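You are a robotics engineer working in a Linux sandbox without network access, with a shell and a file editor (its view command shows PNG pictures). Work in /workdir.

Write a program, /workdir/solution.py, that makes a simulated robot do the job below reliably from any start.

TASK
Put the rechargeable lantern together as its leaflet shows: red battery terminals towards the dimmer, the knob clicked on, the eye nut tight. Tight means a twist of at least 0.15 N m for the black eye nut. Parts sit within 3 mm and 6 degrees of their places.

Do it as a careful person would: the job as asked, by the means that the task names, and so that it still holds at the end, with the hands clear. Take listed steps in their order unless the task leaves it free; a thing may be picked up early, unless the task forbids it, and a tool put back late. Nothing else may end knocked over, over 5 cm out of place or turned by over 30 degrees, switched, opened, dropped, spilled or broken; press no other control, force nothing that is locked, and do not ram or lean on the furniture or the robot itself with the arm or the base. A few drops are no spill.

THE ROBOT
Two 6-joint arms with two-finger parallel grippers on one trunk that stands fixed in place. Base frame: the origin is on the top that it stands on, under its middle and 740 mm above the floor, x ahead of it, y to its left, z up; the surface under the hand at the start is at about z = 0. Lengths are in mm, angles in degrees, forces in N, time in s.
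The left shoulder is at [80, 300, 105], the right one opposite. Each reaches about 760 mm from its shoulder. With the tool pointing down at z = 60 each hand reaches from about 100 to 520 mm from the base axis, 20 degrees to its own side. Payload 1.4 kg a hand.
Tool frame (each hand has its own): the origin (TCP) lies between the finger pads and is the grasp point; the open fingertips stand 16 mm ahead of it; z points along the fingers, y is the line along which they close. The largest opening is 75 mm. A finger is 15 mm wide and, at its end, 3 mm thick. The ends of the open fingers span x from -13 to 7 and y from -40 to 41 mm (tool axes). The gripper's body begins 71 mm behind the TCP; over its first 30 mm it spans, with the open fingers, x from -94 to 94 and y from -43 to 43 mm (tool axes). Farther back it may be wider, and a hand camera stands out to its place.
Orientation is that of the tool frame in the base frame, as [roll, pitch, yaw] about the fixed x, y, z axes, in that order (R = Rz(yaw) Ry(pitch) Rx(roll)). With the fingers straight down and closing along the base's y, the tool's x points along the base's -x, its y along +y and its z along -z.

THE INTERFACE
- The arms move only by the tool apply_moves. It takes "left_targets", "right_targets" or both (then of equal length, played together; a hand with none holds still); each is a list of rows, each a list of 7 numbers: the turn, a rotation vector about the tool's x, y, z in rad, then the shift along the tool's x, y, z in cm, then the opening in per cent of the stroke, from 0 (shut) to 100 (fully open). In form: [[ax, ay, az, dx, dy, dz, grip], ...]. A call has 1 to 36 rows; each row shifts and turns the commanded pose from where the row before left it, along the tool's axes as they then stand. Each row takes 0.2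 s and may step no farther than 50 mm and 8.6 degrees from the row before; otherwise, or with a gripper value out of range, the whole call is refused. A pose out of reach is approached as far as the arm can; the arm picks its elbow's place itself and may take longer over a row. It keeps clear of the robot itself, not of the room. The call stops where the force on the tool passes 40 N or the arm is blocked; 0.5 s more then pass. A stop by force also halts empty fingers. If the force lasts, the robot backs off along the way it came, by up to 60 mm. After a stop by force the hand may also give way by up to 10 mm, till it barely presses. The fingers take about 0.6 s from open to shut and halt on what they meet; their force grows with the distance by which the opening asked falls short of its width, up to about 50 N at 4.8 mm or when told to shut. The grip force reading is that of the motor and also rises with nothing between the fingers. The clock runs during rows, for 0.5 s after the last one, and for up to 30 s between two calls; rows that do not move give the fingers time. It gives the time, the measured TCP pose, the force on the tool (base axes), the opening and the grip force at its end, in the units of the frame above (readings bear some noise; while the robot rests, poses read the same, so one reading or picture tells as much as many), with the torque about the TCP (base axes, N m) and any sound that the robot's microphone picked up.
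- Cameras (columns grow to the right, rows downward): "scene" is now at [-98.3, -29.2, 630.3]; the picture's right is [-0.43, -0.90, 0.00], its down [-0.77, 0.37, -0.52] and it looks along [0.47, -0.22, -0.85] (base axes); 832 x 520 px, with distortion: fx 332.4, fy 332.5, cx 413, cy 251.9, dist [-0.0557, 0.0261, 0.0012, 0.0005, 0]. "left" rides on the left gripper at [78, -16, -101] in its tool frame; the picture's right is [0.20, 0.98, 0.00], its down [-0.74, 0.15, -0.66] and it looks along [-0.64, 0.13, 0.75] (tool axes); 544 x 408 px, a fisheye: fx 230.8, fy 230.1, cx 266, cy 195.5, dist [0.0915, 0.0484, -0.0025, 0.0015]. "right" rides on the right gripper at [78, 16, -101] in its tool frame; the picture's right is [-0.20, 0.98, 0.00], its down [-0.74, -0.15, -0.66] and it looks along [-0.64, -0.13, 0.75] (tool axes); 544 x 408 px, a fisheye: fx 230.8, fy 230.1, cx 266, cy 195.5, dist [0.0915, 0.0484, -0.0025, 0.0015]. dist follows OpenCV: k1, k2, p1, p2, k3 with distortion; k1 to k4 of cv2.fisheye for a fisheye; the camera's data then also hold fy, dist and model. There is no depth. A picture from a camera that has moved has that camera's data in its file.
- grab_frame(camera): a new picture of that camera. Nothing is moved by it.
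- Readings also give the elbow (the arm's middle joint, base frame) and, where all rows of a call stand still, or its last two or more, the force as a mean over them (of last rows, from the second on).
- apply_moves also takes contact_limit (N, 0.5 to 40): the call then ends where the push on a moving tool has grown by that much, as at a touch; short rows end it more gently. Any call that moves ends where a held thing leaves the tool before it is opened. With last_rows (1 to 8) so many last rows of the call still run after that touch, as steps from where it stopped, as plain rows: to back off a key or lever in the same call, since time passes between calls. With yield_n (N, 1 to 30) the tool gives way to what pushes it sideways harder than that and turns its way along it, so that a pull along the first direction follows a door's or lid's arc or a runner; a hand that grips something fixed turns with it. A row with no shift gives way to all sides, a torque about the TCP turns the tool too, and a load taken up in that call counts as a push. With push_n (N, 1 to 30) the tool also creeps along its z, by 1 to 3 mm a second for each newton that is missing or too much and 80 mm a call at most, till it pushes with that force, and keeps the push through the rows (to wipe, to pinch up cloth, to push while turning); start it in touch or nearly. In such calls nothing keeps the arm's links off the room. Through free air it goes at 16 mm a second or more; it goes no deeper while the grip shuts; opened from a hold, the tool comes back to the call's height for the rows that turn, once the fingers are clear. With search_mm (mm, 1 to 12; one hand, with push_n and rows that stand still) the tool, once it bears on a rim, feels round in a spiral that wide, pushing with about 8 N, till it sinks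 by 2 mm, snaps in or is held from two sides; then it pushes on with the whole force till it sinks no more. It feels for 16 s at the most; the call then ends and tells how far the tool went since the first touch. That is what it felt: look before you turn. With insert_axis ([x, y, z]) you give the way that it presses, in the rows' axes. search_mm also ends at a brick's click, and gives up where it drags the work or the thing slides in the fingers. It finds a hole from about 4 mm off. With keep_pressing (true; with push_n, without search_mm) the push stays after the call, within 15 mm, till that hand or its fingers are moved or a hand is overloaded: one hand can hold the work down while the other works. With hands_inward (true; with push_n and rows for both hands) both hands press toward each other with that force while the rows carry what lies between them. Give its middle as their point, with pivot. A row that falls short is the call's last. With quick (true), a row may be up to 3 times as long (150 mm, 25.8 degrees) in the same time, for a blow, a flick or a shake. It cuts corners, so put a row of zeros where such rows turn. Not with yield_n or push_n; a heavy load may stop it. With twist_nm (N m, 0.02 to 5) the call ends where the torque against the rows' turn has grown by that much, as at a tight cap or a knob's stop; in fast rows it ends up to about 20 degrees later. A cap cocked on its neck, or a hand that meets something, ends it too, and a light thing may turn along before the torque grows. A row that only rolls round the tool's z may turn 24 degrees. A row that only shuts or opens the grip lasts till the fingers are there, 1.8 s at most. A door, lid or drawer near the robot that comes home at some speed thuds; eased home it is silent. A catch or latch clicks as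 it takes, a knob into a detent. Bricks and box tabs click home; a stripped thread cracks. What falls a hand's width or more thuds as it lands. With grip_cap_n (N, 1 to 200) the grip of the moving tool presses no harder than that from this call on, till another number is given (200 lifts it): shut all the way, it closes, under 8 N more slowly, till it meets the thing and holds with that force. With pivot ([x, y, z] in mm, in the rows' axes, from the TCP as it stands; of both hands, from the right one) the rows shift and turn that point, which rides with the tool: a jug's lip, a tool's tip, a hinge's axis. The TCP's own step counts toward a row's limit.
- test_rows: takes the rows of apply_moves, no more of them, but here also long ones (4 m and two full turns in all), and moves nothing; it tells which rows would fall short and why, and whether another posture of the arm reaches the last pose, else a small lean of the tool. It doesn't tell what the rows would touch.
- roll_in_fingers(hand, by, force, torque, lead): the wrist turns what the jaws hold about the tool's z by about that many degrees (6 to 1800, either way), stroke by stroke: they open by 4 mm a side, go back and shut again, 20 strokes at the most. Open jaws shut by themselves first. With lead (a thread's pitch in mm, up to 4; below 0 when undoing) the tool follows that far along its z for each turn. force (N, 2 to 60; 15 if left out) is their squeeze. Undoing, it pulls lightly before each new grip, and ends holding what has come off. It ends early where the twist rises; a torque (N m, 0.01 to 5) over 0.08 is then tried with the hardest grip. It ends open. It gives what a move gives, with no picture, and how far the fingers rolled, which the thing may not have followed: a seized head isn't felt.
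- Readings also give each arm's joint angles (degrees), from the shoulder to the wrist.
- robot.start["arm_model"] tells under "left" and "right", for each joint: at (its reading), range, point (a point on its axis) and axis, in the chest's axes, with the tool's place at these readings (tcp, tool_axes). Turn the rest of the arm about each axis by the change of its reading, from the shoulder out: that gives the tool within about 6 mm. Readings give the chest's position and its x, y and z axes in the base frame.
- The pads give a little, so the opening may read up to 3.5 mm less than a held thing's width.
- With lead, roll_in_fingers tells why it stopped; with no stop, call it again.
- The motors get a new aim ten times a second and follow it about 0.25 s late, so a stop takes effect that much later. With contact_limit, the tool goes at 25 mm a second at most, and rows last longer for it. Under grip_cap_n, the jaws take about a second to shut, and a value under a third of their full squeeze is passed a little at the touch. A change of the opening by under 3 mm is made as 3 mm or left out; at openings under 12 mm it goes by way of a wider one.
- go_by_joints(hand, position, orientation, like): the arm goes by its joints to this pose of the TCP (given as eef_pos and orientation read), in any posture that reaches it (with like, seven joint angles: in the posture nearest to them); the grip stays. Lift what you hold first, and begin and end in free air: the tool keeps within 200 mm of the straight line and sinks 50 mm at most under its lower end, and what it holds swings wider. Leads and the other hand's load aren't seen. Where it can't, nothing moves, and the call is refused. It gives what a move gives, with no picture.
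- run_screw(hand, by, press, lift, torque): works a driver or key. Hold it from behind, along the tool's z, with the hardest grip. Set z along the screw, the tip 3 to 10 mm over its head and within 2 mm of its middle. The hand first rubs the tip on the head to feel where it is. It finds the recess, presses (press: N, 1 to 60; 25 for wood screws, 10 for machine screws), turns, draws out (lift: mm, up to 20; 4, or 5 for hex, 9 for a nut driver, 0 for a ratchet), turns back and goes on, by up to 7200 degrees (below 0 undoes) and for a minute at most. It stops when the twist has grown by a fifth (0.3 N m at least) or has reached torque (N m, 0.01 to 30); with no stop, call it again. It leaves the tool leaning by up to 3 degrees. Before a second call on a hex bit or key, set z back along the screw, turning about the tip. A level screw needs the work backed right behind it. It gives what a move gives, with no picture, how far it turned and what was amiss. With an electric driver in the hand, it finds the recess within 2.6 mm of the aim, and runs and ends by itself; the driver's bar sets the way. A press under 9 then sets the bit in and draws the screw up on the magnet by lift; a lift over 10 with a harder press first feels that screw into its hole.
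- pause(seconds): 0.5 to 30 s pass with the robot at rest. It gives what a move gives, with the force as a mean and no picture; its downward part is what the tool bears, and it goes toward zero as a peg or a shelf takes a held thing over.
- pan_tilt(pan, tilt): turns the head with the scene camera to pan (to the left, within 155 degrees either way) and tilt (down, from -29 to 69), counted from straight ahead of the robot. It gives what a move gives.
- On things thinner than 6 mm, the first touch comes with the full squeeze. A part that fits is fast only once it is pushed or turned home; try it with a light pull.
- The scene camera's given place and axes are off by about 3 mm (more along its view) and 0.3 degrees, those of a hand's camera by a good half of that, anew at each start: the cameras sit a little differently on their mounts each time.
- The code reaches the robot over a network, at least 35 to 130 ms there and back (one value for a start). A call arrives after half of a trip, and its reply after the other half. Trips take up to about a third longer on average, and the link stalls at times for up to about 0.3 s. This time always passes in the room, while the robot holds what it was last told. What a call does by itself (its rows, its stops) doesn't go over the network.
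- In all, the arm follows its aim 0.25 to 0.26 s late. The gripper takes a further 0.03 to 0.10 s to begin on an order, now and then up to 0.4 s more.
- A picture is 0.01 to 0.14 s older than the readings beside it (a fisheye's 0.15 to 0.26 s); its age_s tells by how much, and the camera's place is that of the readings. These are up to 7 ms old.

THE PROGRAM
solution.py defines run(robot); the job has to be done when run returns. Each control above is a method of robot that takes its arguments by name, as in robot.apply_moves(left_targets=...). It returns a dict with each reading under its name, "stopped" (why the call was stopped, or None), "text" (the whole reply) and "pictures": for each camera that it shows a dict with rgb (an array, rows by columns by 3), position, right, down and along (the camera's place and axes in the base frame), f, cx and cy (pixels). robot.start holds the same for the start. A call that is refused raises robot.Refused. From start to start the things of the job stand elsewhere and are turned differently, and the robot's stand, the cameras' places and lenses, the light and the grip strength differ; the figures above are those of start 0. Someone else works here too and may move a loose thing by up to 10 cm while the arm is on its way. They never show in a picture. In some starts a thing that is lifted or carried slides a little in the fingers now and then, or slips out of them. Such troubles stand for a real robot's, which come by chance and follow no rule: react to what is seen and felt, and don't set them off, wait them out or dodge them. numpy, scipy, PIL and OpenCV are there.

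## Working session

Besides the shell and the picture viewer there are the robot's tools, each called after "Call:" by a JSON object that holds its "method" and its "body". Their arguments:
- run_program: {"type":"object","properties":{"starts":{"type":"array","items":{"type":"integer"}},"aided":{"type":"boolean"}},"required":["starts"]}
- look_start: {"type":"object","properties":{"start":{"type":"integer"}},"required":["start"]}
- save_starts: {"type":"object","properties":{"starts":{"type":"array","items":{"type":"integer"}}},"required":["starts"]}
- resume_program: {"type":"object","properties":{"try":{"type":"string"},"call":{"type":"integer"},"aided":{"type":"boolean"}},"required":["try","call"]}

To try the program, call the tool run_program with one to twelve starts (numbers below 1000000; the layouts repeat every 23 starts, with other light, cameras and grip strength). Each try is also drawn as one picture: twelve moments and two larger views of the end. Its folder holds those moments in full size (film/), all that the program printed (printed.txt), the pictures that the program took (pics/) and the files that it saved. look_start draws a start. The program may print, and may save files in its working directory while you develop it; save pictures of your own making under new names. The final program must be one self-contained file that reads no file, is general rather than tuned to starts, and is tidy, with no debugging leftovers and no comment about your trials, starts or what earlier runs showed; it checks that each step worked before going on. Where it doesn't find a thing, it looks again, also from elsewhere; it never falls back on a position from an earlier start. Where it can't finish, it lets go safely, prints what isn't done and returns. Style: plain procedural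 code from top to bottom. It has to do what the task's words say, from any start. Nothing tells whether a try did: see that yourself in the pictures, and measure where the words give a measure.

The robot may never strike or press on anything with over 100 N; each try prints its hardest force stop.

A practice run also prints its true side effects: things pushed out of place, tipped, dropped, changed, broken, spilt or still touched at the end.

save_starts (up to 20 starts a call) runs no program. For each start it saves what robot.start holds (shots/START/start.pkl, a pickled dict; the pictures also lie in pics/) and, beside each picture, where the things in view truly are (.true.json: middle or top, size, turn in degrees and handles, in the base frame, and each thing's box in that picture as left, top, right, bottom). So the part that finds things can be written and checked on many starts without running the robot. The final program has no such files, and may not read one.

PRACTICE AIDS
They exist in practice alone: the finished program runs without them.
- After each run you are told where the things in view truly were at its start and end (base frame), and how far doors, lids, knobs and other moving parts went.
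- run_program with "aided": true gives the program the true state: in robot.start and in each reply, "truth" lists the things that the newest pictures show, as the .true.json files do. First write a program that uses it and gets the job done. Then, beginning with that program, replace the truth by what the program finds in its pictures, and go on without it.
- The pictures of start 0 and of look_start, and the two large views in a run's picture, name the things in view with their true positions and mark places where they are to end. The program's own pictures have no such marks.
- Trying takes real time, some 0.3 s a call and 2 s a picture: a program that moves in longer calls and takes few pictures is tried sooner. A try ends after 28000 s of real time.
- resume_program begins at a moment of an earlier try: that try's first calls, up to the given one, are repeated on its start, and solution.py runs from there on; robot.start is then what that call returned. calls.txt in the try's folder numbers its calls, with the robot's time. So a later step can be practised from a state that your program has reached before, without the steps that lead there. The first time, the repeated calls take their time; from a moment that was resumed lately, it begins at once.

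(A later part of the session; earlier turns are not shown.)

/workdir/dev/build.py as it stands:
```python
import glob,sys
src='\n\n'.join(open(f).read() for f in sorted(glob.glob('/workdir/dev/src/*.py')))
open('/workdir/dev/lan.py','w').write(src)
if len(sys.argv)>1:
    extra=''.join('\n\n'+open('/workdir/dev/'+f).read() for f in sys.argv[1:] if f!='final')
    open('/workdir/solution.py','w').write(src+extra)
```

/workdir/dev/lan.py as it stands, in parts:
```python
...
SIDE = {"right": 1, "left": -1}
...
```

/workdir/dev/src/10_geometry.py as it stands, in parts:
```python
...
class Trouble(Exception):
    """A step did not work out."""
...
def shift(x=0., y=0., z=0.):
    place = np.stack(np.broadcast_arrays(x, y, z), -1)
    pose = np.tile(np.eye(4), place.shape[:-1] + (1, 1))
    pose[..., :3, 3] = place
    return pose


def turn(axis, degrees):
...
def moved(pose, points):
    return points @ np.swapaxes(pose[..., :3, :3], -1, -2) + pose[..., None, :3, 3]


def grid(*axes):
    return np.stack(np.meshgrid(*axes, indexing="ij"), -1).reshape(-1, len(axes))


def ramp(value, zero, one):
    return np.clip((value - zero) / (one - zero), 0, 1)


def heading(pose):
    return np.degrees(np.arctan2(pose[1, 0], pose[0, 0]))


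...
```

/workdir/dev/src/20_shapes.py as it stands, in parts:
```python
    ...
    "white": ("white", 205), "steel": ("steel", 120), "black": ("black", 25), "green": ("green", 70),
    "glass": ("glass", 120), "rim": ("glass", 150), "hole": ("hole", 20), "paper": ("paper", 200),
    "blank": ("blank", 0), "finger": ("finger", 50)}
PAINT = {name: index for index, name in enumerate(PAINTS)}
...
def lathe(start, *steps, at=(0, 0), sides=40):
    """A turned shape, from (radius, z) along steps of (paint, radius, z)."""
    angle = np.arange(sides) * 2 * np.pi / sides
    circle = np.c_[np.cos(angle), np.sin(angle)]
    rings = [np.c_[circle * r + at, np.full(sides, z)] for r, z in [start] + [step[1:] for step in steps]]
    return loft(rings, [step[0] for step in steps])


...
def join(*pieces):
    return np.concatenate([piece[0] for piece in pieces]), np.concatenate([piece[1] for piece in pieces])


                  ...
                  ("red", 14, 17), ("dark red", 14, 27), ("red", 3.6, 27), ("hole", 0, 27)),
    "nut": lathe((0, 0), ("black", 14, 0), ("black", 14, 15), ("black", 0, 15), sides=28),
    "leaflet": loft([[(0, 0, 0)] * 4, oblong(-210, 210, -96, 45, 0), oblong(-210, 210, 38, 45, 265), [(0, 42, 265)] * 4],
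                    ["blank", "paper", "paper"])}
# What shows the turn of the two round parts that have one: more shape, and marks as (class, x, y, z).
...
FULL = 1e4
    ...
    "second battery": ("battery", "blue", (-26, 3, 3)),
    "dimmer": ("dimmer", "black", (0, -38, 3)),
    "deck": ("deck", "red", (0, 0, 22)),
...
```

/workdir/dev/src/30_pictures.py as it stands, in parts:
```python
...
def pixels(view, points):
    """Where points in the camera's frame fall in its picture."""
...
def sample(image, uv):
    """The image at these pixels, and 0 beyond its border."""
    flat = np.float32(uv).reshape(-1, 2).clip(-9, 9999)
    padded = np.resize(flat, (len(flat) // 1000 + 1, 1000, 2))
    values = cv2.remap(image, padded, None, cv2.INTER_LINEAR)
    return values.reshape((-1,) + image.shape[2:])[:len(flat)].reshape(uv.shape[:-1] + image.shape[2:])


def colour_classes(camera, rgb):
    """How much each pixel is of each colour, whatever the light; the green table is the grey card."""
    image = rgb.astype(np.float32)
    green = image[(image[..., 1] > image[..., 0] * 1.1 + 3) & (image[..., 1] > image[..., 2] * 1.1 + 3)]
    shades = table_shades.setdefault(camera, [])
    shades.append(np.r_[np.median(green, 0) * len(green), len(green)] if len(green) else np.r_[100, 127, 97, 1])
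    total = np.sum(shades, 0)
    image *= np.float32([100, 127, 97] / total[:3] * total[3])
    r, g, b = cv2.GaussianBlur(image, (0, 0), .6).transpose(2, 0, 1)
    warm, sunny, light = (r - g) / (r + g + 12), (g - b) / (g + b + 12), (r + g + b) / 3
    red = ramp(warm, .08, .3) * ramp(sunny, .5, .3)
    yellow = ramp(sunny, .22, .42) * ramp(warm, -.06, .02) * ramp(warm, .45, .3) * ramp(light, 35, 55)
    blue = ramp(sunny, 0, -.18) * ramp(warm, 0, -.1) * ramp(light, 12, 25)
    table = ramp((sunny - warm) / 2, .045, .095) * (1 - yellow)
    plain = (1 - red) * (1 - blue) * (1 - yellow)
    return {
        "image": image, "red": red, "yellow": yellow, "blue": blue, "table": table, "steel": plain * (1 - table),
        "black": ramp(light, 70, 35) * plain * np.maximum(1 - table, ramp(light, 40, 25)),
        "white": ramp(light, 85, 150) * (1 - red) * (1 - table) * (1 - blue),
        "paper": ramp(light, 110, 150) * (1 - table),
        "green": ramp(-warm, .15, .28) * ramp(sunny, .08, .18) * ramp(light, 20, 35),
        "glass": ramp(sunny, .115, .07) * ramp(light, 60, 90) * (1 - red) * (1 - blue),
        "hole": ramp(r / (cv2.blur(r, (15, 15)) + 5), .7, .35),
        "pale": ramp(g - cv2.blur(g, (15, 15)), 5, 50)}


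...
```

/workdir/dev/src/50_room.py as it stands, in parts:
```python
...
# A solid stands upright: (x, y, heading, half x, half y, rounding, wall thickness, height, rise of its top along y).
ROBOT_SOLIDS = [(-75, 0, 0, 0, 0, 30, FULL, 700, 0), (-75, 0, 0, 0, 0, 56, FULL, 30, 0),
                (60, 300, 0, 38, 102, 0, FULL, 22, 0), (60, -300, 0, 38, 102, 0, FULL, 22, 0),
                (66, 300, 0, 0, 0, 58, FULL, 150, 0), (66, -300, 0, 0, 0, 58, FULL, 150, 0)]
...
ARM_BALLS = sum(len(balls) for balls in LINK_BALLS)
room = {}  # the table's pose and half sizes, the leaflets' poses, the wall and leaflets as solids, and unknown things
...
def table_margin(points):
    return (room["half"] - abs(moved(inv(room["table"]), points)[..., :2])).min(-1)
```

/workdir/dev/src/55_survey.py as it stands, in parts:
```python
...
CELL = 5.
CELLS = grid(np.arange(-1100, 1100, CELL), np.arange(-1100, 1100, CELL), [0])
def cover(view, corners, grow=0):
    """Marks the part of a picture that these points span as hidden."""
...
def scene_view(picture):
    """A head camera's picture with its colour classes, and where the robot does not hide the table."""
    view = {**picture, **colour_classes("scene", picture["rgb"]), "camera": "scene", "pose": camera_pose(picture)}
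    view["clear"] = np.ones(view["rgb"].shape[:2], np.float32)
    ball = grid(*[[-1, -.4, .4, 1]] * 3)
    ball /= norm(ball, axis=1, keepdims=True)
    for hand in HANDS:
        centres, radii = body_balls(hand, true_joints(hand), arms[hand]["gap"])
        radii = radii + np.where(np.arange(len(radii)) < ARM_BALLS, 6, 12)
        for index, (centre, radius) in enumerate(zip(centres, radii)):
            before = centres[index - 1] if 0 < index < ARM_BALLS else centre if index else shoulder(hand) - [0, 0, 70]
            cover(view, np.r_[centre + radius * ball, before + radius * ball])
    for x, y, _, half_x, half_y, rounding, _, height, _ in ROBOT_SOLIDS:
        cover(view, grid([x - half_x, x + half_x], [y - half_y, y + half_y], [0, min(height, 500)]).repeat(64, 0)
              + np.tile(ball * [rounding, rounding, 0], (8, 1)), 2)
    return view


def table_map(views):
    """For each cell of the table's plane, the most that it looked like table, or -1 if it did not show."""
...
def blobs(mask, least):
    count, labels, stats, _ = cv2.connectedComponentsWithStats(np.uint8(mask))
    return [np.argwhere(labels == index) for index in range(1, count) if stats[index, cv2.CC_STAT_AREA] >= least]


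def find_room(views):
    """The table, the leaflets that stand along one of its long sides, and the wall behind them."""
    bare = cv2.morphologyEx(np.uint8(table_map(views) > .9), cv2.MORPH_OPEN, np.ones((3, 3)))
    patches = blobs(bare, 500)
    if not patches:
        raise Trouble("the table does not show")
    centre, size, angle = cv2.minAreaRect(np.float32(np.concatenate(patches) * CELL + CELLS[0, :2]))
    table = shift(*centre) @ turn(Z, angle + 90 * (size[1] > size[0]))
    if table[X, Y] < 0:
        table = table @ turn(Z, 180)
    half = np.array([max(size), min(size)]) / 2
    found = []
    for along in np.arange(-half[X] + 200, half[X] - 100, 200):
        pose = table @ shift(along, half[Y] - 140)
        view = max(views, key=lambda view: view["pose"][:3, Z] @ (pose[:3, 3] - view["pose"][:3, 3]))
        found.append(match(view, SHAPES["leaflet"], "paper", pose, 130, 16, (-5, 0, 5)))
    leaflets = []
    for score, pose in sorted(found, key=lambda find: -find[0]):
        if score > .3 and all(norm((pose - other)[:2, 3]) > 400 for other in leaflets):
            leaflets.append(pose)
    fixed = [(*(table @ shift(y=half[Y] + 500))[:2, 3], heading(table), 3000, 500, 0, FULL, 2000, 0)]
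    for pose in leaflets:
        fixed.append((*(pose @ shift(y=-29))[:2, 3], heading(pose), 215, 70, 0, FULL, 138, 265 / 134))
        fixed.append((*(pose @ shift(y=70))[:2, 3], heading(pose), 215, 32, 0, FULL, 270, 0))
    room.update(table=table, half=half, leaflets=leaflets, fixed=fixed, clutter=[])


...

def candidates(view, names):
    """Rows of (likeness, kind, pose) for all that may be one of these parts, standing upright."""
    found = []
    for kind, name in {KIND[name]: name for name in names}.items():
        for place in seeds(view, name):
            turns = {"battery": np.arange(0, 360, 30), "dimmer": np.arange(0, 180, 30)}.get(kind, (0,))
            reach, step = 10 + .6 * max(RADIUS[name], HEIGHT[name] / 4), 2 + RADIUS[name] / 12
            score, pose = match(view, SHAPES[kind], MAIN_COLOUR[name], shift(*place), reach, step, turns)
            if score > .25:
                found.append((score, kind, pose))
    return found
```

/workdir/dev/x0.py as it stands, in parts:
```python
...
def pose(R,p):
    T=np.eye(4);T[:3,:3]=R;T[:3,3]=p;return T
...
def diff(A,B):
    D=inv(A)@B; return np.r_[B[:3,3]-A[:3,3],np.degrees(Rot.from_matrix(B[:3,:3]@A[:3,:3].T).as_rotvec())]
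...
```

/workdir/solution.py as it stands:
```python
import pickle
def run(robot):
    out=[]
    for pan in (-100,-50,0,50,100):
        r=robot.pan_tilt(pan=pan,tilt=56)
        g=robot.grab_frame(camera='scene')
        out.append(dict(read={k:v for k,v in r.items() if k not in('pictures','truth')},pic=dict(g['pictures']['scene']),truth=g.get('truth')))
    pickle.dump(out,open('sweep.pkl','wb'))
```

View /workdir/tmp/a.png

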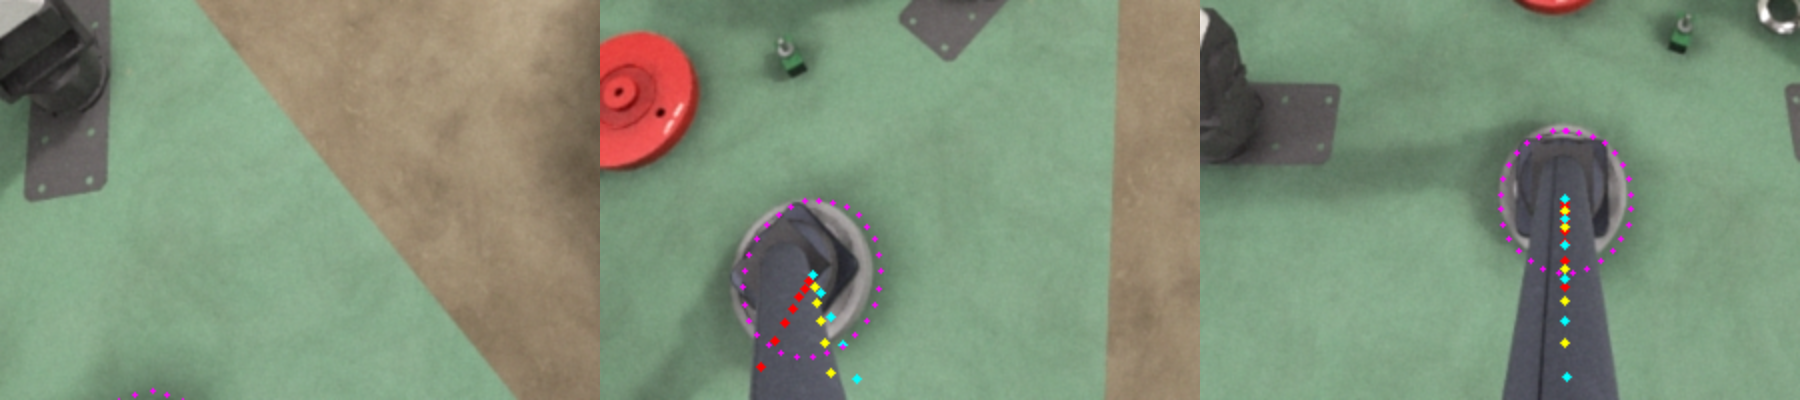

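```bash
cd /workdir/dev/src; python3 - <<'E'
s=open('50_room.py').read()
s=s.replace("[(-75, 0, 0, 0, 0, 30, FULL, 700, 0), (-75, 0, 0, 0, 0, 56, FULL, 30, 0),","[(0, 0, 0, 0, 0, 58, FULL, 30, 0), (0, 0, 0, 0, 0, 52, FULL, 120, 0), (-85, 0, 90, 24, 110, 0, FULL, 430, 3),")
s=s.replace("(60, 300, 0, 38, 102, 0, FULL, 22, 0), (60, -300, 0, 38, 102, 0, FULL, 22, 0),","(60, 300, 0, 37, 101, 0, FULL, 22, 0), (60, -300, 0, 37, 101, 0, FULL, 22, 0),")
open('50_room.py','w').write(s)
s=open('20_shapes.py').read()
s=s.replace('''"nut": lathe((0, 0), ("black", 14, 0), ("black", 14, 15), ("black", 0, 15), sides=28),''','''"nut": join(lathe((0, 0), ("black", 14, 0), ("black", 14, 15), ("black", 0, 15), sides=28),
                lathe((0, 15), ("blank", 9, 19), ("blank", 10, 26), ("blank", 0, 32), sides=8)),''')
s=s.replace('("dimmer", "black", (0, -38, 3))','("dimmer", "dark", (0, -38, 3))')
s=s.replace('''"paper": ("paper", 200),
    "blank"''','''
    "blank"''').replace(', \n',',\n').replace('["blank", "paper", "paper"]','["blank"] * 3')
open('20_shapes.py','w').write(s)
s=open('30_pictures.py').read()
s=s.replace('''    return {
        "image": image, "red": red, "yellow": yellow, "blue": blue, "table": table, "steel": plain * (1 - table),
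        "black": ramp(light, 70, 35) * plain * np.maximum(1 - table, ramp(light, 40, 25)),
''','''    black = ramp(light, 75, 45) * plain * np.maximum(1 - table, ramp(light, 45, 30))
    green = ramp(-warm, .13, .24) * ramp(sunny, .08, .16) * ramp(light, 20, 35)
    return {
        "image": image, "red": red, "yellow": yellow, "blue": blue, "table": table, "steel": plain * (1 - table),
        "black": black, "green": green, "dark": np.maximum(black, green),
''').replace('''        "paper": ramp(light, 110, 150) * (1 - table),
        "green": ramp(-warm, .15, .28) * ramp(sunny, .08, .18) * ramp(light, 20, 35),
''','')
s=s.replace('''    green = image[(image''','''    bare = image[(image''').replace("np.r_[np.median(green, 0) * len(green), len(green)] if len(green)","np.r_[np.median(bare, 0) * len(bare), len(bare)] if len(bare)")
open('30_pictures.py','w').write(s)
s=open('55_survey.py').read()
a=s.index('    for x, y, _, half_x');b=s.index('    return view')
s=s[:a]+'''        cover(view, grid([20, 100], SIDE[hand] * np.array([-404, -196]), [0, 22]))
    cover(view, np.r_[62 * ball, 52 * ball + [0, 0, 90]])
    cover(view, np.r_[26 * ball + [0, 0, 105], 26 * ball + [-130, 0, 500]])
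'''+s[b:]
s=s.replace("np.where(np.arange(len(radii)) < ARM_BALLS, 6, 12)","np.where(np.arange(len(radii)) < ARM_BALLS, 2, 10)")
a=s.index('def find_room');b=s.index('    fixed = [(')
s=s[:a]+'''def find_leaflets(seen, table, half):
    """The notches that the leaflets' front edges cut into the bare table."""
    notch = np.zeros((101, 9), np.float32)
    notch[9:-9, :3], notch[9:-9, 4:7] = 1, -1
    notch[:8, 4:6] = notch[-8:, 4:6] = 3
    evidence = np.float32(np.where(seen < 0, 0, 2 * seen - 1))
    scores, places, turns = [], [], []
    for degrees in np.arange(-8, 8.1, 1):
        points = moved(table @ turn(Z, degrees), CELLS * [1.2, 1, 0]) if False else moved(table @ turn(Z, degrees), CELLS)
        aligned = sample(evidence, ((points - CELLS[0]) / CELL)[:, 1::-1]).reshape(seen.shape)
        score = cv2.filter2D(aligned, -1, notch / abs(notch).sum()).ravel()
        keep = (score > .3) & (table_margin(points) > 110)
        scores, places, turns = scores + list(score[keep]), places + list(points[keep]), turns + [degrees] * keep.sum()
    leaflets = []
    for index in np.argsort(scores)[::-1]:
        if all(norm(places[index] - pose[:3, 3]) > 480 for pose in leaflets):
            leaflets.append(shift(*places[index]) @ turn(Z, heading(table) + turns[index]) @ shift(y=91))
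    return leaflets


def find_room(views):
    """The table, the leaflets that stand along one of its long sides, and the wall behind them."""
    seen = table_map(views)
    patches = blobs(cv2.morphologyEx(np.uint8(seen > .9), cv2.MORPH_OPEN, np.ones((3, 3))), 500)
    if not patches:
        raise Trouble("the table does not show")
    centre, size, angle = cv2.minAreaRect(np.float32(np.concatenate(patches) * CELL + CELLS[0, :2]))
    table = shift(*centre) @ turn(Z, angle + 90 * (size[1] > size[0]))
    if table[X, Y] < 0:
        table = table @ turn(Z, 180)
    half = np.array([max(size), min(size)]) / 2
    room.update(table=table, half=half)
    leaflets = find_leaflets(seen, table)
'''+s[b:]
s=s.replace("moved(table @ turn(Z, degrees), CELLS * [1.2, 1, 0]) if False else ","").replace("def find_leaflets(seen, table, half)","def find_leaflets(seen, table)")
s=s.replace("room.update(table=table, half=half, leaflets=leaflets, fixed=fixed, clutter=[])","room.update(leaflets=leaflets, fixed=fixed, clutter=[])")
s=s.replace('''            if score > .25:
''','''            if kind in ("base", "deck"):
                ribbed = ramp(roughness(view, pose), .1, .2)
                score *= .5 + .5 * (ribbed if kind == "base" else 1 - ribbed)
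            if score > .2:
''').replace('''def candidates''','''def roughness(view, pose):
    """How uneven the red of a large disc is: the base has ribs, the deck is smooth."""
    ring = moved(pose @ turn(Z, np.arange(0, 360, 6)), np.array([(r, 0, 20) for r in range(18, 48, 4)]))
    uv = pixels(view, moved(inv(view["pose"]), ring))
    red = sample(view["image"], uv)[..., 0][sample(view["clear"], uv) > .5]
    return np.mean(abs(np.diff(red))) / np.mean(red) if len(red) > 20 else .15


def candidates''')
open('55_survey.py','w').write(s)
E
cd ..; python3 build.py; sed -i 's/print(s,.table.*/print(s,heading(room["table"]).round(),[(untwist(inv(p)@q)[[0,1,5]].round()) for k,p in tr if k=="leaflet" for q in room["leaflets"]],"rough",[(k,[round(float(roughness(v,p)),2) for v in V[:2]]) for k,p in tr if k in("base","deck")])/; /print(.  t/d' t2.py; python3 t2.py 30 25 23 24 26 27 28 29 31 32 33 34
```

```text
30 -90.0 [array([-2., -3., -0.]), array([-762., -343.,   -0.]), array([-218., -503.,   -0.]), array([ 352., -503.,   -0.])] rough [('base', [0.1, 0.09]), ('deck', [0.08, 0.01])]
   base[(0.54, 2)](0.41, deck) battery[(0.73, 5), (0.72, 3)] dimmer[(0.64, 6)](0.38, [31, -485]) deck[(0.97, 5)](0.97, base) knob[] reflector[(0.91, 5)](0.52, [374, -193]) column[None](0.31, [361, -184]) globe[(0.65, 11)](0.45, globe) hood[None](0.55, deck) nut[None](0.68, dimmer)
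25 -49.0 [array([-1149.,   -19.,    -1.]), array([ 7., -0., -1.]), array([-869., -326.,   -5.]), array([ 309., -509.,    7.])] rough [('base', [0.17, 0.18]), ('deck', [0.07, 0.09])]
   base[(0.86, 3)](0.4, deck) battery[(0.69, 6), (0.74, 4)] dimmer[(0.66, 0)](0.46, nut) deck[(0.99, 3)](0.67, base) knob[(0.88, 1)](0.24, [-410, 698]) reflector[(0.87, 5)](0.54, globe) column[None](0.58, [63, 706]) globe[(0.94, 4)](0.32, [213, 656]) hood[None](0.51, hood) nut[(0.74, 5)](0.57, dimmer)
23 -58.0 [array([3., 5., 1.]), array([-1131.,   -48.,     2.]), array([-852., -352.,   -2.]), array([-366., -233.,   -2.])] rough [('base', [0.13, 0.13]), ('deck', [0.07, 0.08])]
   base[(0.71, 3)](0.21, hood) battery[(0.69, 3), (0.71, 4)] dimmer[(0.52, 2)](0.58, nut) deck[None](0.85, base) knob[None] reflector[(0.91, 4)](0.58, nut) column[(0.36, 14)](0.56, [96, 756]) globe[(0.84, 8)](0.37, [-420, 795]) hood[(0.94, 4)](0.5, base) nut[(0.86, 2)](0.4, [-396, 759])
24 -52.0 [array([ 2.,  1., -0.]), array([-1182.,   -35.,     1.]), array([-901., -338.,   -2.]), array([  18., -500.,    8.]), array([-427., -190.,    2.])] rough [('base', [0.16, 0.16]), ('deck', [0.08, 0.1])]
   base[(0.87, 6)] battery[(0.7, 3), None] dimmer[None](0.63, nut) deck[None](0.69, base) knob[(0.91, 4)] reflector[(0.87, 1)](0.52, nut) column[None](0.62, [28, 733]) globe[(0.9, 7)](0.27, [244, 600]) hood[None](0.47, base) nut[(0.89, 3)](0.42, [545, -800])
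26 -60.0 [array([2., 6., 0.]), array([-1162.,   -27.,     1.]), array([-885., -332.,   -4.]), array([-1453.,  -310.,    -8.]), array([ 227., -322.,    8.]), array([-385., -240.,    5.])] rough [('base', [0.13, 0.14]), ('deck', [0.08, 0.09])]
   base[(0.81, 6)] battery[None, (0.73, 8)] dimmer[(0.57, 8)](0.55, [378, -647]) deck[None](0.75, base) knob[(0.88, 5)] reflector[(0.85, 5)](0.48, [-353, 744]) column[None](0.52, [160, 714]) globe[None](0.37, [504, 368]) hood[None](0.47, base) nut[(0.48, 8)](0.75, [387, -658])
27 -80.0 [array([ 6., -2., -0.]), array([-870., -338.,   -7.]), array([-420., -495.,   -8.])] rough [('base', [0.12, 0.13]), ('deck', [0.07, 0.09])]
   base[(0.71, 5)](0.3, deck) battery[(0.81, 5), (0.65, 4)] dimmer[(0.58, 5)](0.6, nut) deck[None](0.83, base) knob[(0.92, 5)] reflector[(0.88, 5)](0.48, globe) column[None](0.49, [505, 872]) globe[(0.9, 3)](0.61, globe) hood[(0.98, 4)](0.69, deck) nut[(0.89, 6)](0.59, dimmer)
28 -35.0 [array([-990., -311.,   16.]), array([54.,  5.,  8.]), array([-214., -323.,   13.])] rough [('base', [0.11, 0.12]), ('deck', [0.07, 0.08])]
   base[None](0.37, base) battery[None, (0.7, 9)] dimmer[None](0.61, [126, 314]) deck[None](0.61, [-494, 374]) knob[None] reflector[(0.66, 9)](0.85, [-458, 502]) column[(0.65, 4)](0.56, column) globe[(0.82, 12)](0.6, [277, 225]) hood[(0.99, 9)](0.64, base) nut[(0.61, 8)](0.74, [-398, 468])
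29 -78.0 [] rough [('base', [0.17, 0.18]), ('deck', [0.07, 0.08])]
   base[(0.64, 11)](0.4, deck) battery[None, (0.65, 4)] dimmer[(0.7, 2)](0.5, nut) deck[(0.98, 3)](0.36, base) knob[(0.89, 2)](0.42, [-52, 668]) reflector[None](0.48, nut) column[None](0.4, [615, -887]) globe[(0.9, 8)](0.41, [600, -7]) hood[None](0.63, base) nut[(0.87, 2)](0.76, dimmer)
31 -85.0 [array([-1137.,   -40.,     1.]), array([-8.,  6., -0.]), array([-749., -340.,    1.]), array([  -2., -436.,   -3.])] rough [('base', [0.16, 0.22]), ('deck', [0.09, 0.09])]
   base[None](0.43, deck) battery[None, (0.69, 3)] dimmer[(0.65, 2)](0.43, [68, -1011]) deck[(0.99, 2)] knob[None](0.4, [79, 688]) reflector[(0.92, 5)](0.48, [80, 659]) column[None](0.64, column) globe[None](0.44, globe) hood[None](0.62, deck) nut[None](0.7, dimmer)
32 -48.0 [array([ 1.,  5., -0.]), array([-1154.,     2.,    -0.]), array([-884., -308.,   -3.]), array([ 203., -485.,    7.]), array([-371., -223.,   -9.])] rough [('base', [0.16, 0.18]), ('deck', [0.08, 0.08])]
   base[(0.65, 2)](0.44, base) battery[(0.65, 2), (0.67, 2)] dimmer[None](0.48, nut) deck[None](0.71, base) knob[(0.88, 3)](0.23, [-492, 657]) reflector[(0.88, 3)](0.44, column) column[(0.57, 11)](0.62, [4, 693]) globe[None](0.26, reflector) hood[(0.97, 6)](0.63, base) nut[(0.94, 6)](0.41, [-487, 601])
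33 -43.0 [array([ 4.,  4., -1.]), array([-1115.,   -79.,     2.]), array([-773., -370.,    3.]), array([ 363., -484.,    5.]), array([-152., -361.,    3.])] rough [('base', [0.12, 0.12]), ('deck', [0.07, 0.08])]
   base[None](0.26, hood) battery[None, None] dimmer[None](0.63, [127, 317]) deck[None](0.56, hood) knob[(0.84, 1)](0.28, [-594, 533]) reflector[(0.85, 4)](0.5, globe) column[None](0.36, globe) globe[(0.76, 4)](0.22, reflector) hood[None](0.44, [163, 98]) nut[(0.73, 3)](0.54, [136, 329])
34 -39.0 [array([12., 11., -0.]), array([-1023.,   -27.,    -0.])] rough [('base', [0.16, 0.17]), ('deck', [0.1, 0.11])]
   base[(0.87, 3)](0.43, deck) battery[(0.67, 6), (0.69, 7)] dimmer[(0.68, 4)](0.51, nut) deck[(0.98, 6)](0.7, base) knob[(0.9, 8)](0.42, [-475, 461]) reflector[(0.88, 9)](0.83, [-297, 482]) column[(0.66, 12)](0.62, column) globe[None](0.33, [-297, 484]) hood[(0.95, 11)](0.51, [-273, 342]) nut[(0.87, 9)](0.65, dimmer)
```

```bash
cd /workdir/dev/src; python3 - <<'E'
s=open('55_survey.py').read()
a=s.index('    notch = np.zeros((101');b=s.index('    leaflets = []')
s=s[:a]+'''    front, board, ends = strips = np.zeros((3, 101, 9), np.float32)
    front[9:-9, :3], board[9:-9, 4:7], ends[:8, 4:6], ends[-8:, 4:6] = 1, -1, 1, 1
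    evidence = np.float32(np.where(seen < 0, 0, 2 * seen - 1))
    scores, places, turns = [], [], []
    for degrees in np.arange(-24, 24.1, 1):
        points = moved(table @ turn(Z, degrees), CELLS)
        aligned = sample(evidence, ((points - CELLS[0]) / CELL)[:, 1::-1]).reshape(seen.shape)
        fits = np.array([cv2.filter2D(aligned, -1, strip / abs(strip).sum()).ravel() for strip in strips])
        keep = np.flatnonzero((fits[0] > .3) & (fits[1] > .5) & (fits[2] > .1))
        keep = keep[table_margin(points[keep]) > 110]
        scores, places, turns = scores + list([2, 2, 1] @ fits[:, keep]), places + list(points[keep]), turns + [degrees] * len(keep)
'''+s[b:]
s=s.replace('''    red = sample(view["image"], uv)[..., 0][sample(view["clear"], uv) > .5]
    return np.mean(abs(np.diff(red))) / np.mean(red) if len(red) > 20 else .15''','''    red, clear = sample(view["image"], uv)[..., 0], sample(view["clear"], uv) > .5
    both = clear & np.roll(clear, 2, 0)
    return np.median(abs(red - np.roll(red, 2, 0))[both] / (red[both] + 5)) if both.sum() > 20 else .07''').replace("ramp(roughness(view, pose), .1, .2)","ramp(roughness(view, pose), .04, .1)")
open('55_survey.py','w').write(s)
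E
cd ..; python3 build.py;  python3 t2.py 30 25 23 24 26 27 28 29 31 32 33 34 | sed 's/array//g'
```

```text
30 -90.0 [([-2., -3., -0.])] rough [('base', [0.06, 0.06]), ('deck', [0.02, 0.01])]
   base[(0.61, 6)](0.43, deck) battery[(0.73, 5), (0.72, 3)] dimmer[(0.64, 6)](0.48, nut) deck[(0.97, 5)](0.83, base) knob[] reflector[(0.91, 5)](0.44, globe) column[(0.83, 4)](0.34, globe) globe[(0.82, 3)](0.52, globe) hood[(0.99, 5)](0.64, deck) nut[(0.69, 4)](0.68, dimmer)
25 -49.0 [([-1149.,   -19.,    -1.]), ([ 7., -0., -1.])] rough [('base', [0.08, 0.08]), ('deck', [0.01, 0.01])]
   base[(0.86, 3)](0.4, deck) battery[(0.69, 6), (0.74, 4)] dimmer[(0.66, 0)](0.49, [-317, 698]) deck[(0.99, 3)](0.68, base) knob[(0.88, 1)](0.53, [-347, 544]) reflector[(0.87, 5)](0.76, [-138, 555]) column[None](0.58, [63, 706]) globe[(0.94, 4)](0.32, [213, 656]) hood[None](0.51, hood) nut[(0.74, 5)](0.57, dimmer)
23 -58.0 [([3., 5., 1.]), ([-1131.,   -48.,     2.])] rough [('base', [0.08, 0.08]), ('deck', [0.01, 0.02])]
   base[(0.85, 3)](0.4, deck) battery[(0.69, 3), (0.71, 4)] dimmer[(0.52, 2)](0.58, nut) deck[(0.99, 4)](0.65, base) knob[(0.87, 6)](0.46, [-331, 673]) reflector[(0.91, 4)](0.83, [-120, 648]) column[(0.36, 14)](0.56, [96, 756]) globe[(0.84, 8)](0.37, [503, 261]) hood[(0.94, 4)](0.5, base) nut[(0.86, 2)](0.63, [-71, 592])
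24 -52.0 [([ 2.,  1., -0.]), ([-1182.,   -35.,     1.])] rough [('base', [0.08, 0.07]), ('deck', [0.01, 0.01])]
   base[(0.87, 6)](0.41, deck) battery[(0.7, 3), (0.7, 1)] dimmer[(0.72, 7)](0.63, nut) deck[(0.97, 9)](0.65, base) knob[(0.91, 4)](0.53, [-392, 600]) reflector[(0.87, 1)](0.78, [-181, 597]) column[None](0.62, [28, 733]) globe[(0.9, 7)](0.35, [427, 386]) hood[None](0.47, base) nut[(0.89, 3)](0.67, dimmer)
26 -60.0 [([2., 6., 0.]), ([-1162.,   -27.,     1.])] rough [('base', [0.08, 0.08]), ('deck', [0.02, 0.02])]
   base[(0.85, 6)](0.4, deck) battery[(0.71, 4), (0.73, 8)] dimmer[(0.57, 8)](0.55, [378, -647]) deck[(0.99, 4)](0.71, base) knob[(0.88, 5)](0.47, [-277, 644]) reflector[(0.85, 5)](0.89, [-63, 610]) column[(0.54, 6)](0.52, [160, 714]) globe[(0.81, 9)](0.41, [587, 202]) hood[(0.96, 5)](0.73, [-98, 477]) nut[(0.79, 7)](0.75, [387, -658])
27 -80.0 [([ 6., -2., -0.]), ([-1094.,   -35.,    -0.])] rough [('base', [0.09, 0.1]), ('deck', [0.01, 0.02])]
   base[(0.83, 5)](0.43, deck) battery[(0.81, 5), (0.65, 4)] dimmer[(0.58, 5)](0.6, nut) deck[(0.99, 5)](0.56, base) knob[(0.92, 5)](0.39, [100, 972]) reflector[(0.88, 5)](0.88, [280, 866]) column[None](0.39, globe) globe[(0.9, 3)](0.61, globe) hood[(0.98, 4)](0.51, base) nut[(0.89, 6)](0.59, dimmer)
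28 -35.0 [([ 6., -2.,  0.]), ([-1043.,  -326.,    16.])] rough [('base', [0.07, 0.08]), ('deck', [0.01, 0.01])]
   base[(0.82, 10)](0.41, deck) battery[(0.57, 5), (0.7, 9)] dimmer[(0.65, 3)](0.58, [124, 311]) deck[(0.99, 5)](0.72, base) knob[(0.85, 4)] reflector[(0.83, 9)](0.85, [-458, 502]) column[(0.65, 4)](0.56, column) globe[(0.82, 12)](0.32, [239, 427]) hood[(0.99, 9)](0.51, deck) nut[(0.61, 8)](0.74, [-398, 468])
29 -78.0 [] rough [('base', [0.1, 0.11]), ('deck', [0.01, 0.01])]
   base[(0.83, 3)](0.4, deck) battery[(0.66, 2), (0.65, 4)] dimmer[(0.7, 2)](0.51, [84, 686]) deck[(0.98, 3)](0.54, [41, 428]) knob[(0.89, 2)](0.42, [-52, 668]) reflector[None](0.84, [136, 568]) column[None](0.4, [615, -887]) globe[(0.9, 8)](0.41, [600, -7]) hood[None](0.49, base) nut[(0.87, 2)](0.76, dimmer)
31 -85.0 [([-1137.,   -40.,     1.]), ([-43.,   6.,  -0.])] rough [('base', [0.09, 0.12]), ('deck', [0.03, 0.03])]
   base[None](0.48, base) battery[(0.68, 7), (0.69, 3)](0.37, battery) dimmer[(0.65, 2)](0.5, nut) deck[(1.0, 7)](0.55, [126, 517]) knob[(0.88, 3)](0.4, [79, 688]) reflector[(0.92, 5)](0.88, [251, 566]) column[None](0.64, column) globe[(0.8, 5)](0.41, [628, 75]) hood[(1.0, 4)](0.55, base) nut[(0.81, 6)](0.7, dimmer)
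32 -48.0 [([ 1.,  5., -0.]), ([-1154.,     2.,    -0.])] rough [('base', [0.08, 0.09]), ('deck', [0.01, 0.01])]
   base[(0.86, 8)](0.41, deck) battery[(0.65, 2), (0.67, 2)] dimmer[(0.68, 2)](0.52, [-378, 692]) deck[(0.99, 2)](0.64, base) knob[(0.88, 3)](0.51, [-406, 533]) reflector[(0.88, 3)](0.8, [-194, 545]) column[(0.57, 11)](0.62, [4, 693]) globe[None](0.28, [-191, 544]) hood[(0.97, 6)](0.56, deck) nut[(0.94, 6)](0.66, dimmer)
33 -43.0 [([ 4.,  4., -1.]), ([-1120.,   -80.,     2.])] rough [('base', [0.07, 0.08]), ('deck', [0.02, 0.02])]
   base[(0.78, 3)](0.42, deck) battery[(0.54, 0), (0.61, 2)](0.37, battery) dimmer[(0.56, 2)](0.63, [127, 317]) deck[(0.98, 3)](0.67, base) knob[(0.84, 1)](0.38, [-566, 566]) reflector[(0.87, 3)](0.9, [-381, 571]) column[None](0.36, globe) globe[(0.76, 4)](0.65, globe) hood[(0.97, 4)](0.48, deck) nut[(0.73, 3)](0.67, [-326, 528])
34 -39.0 [([ 7., 11., -0.]), ([-1078.,   -27.,    -0.])] rough [('base', [0.1, 0.12]), ('deck', [0.03, 0.03])]
   base[(0.89, 3)](0.41, deck) battery[(0.67, 6), (0.69, 7)] dimmer[(0.68, 4)](0.51, nut) deck[(0.98, 6)](0.58, [-305, 321]) knob[(0.9, 8)](0.42, [-475, 461]) reflector[(0.88, 9)](0.83, [-297, 482]) column[(0.66, 12)](0.62, column) globe[None](0.33, [-297, 484]) hood[(0.95, 11)](0.51, [-273, 342]) nut[(0.87, 9)](0.65, dimmer)
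```

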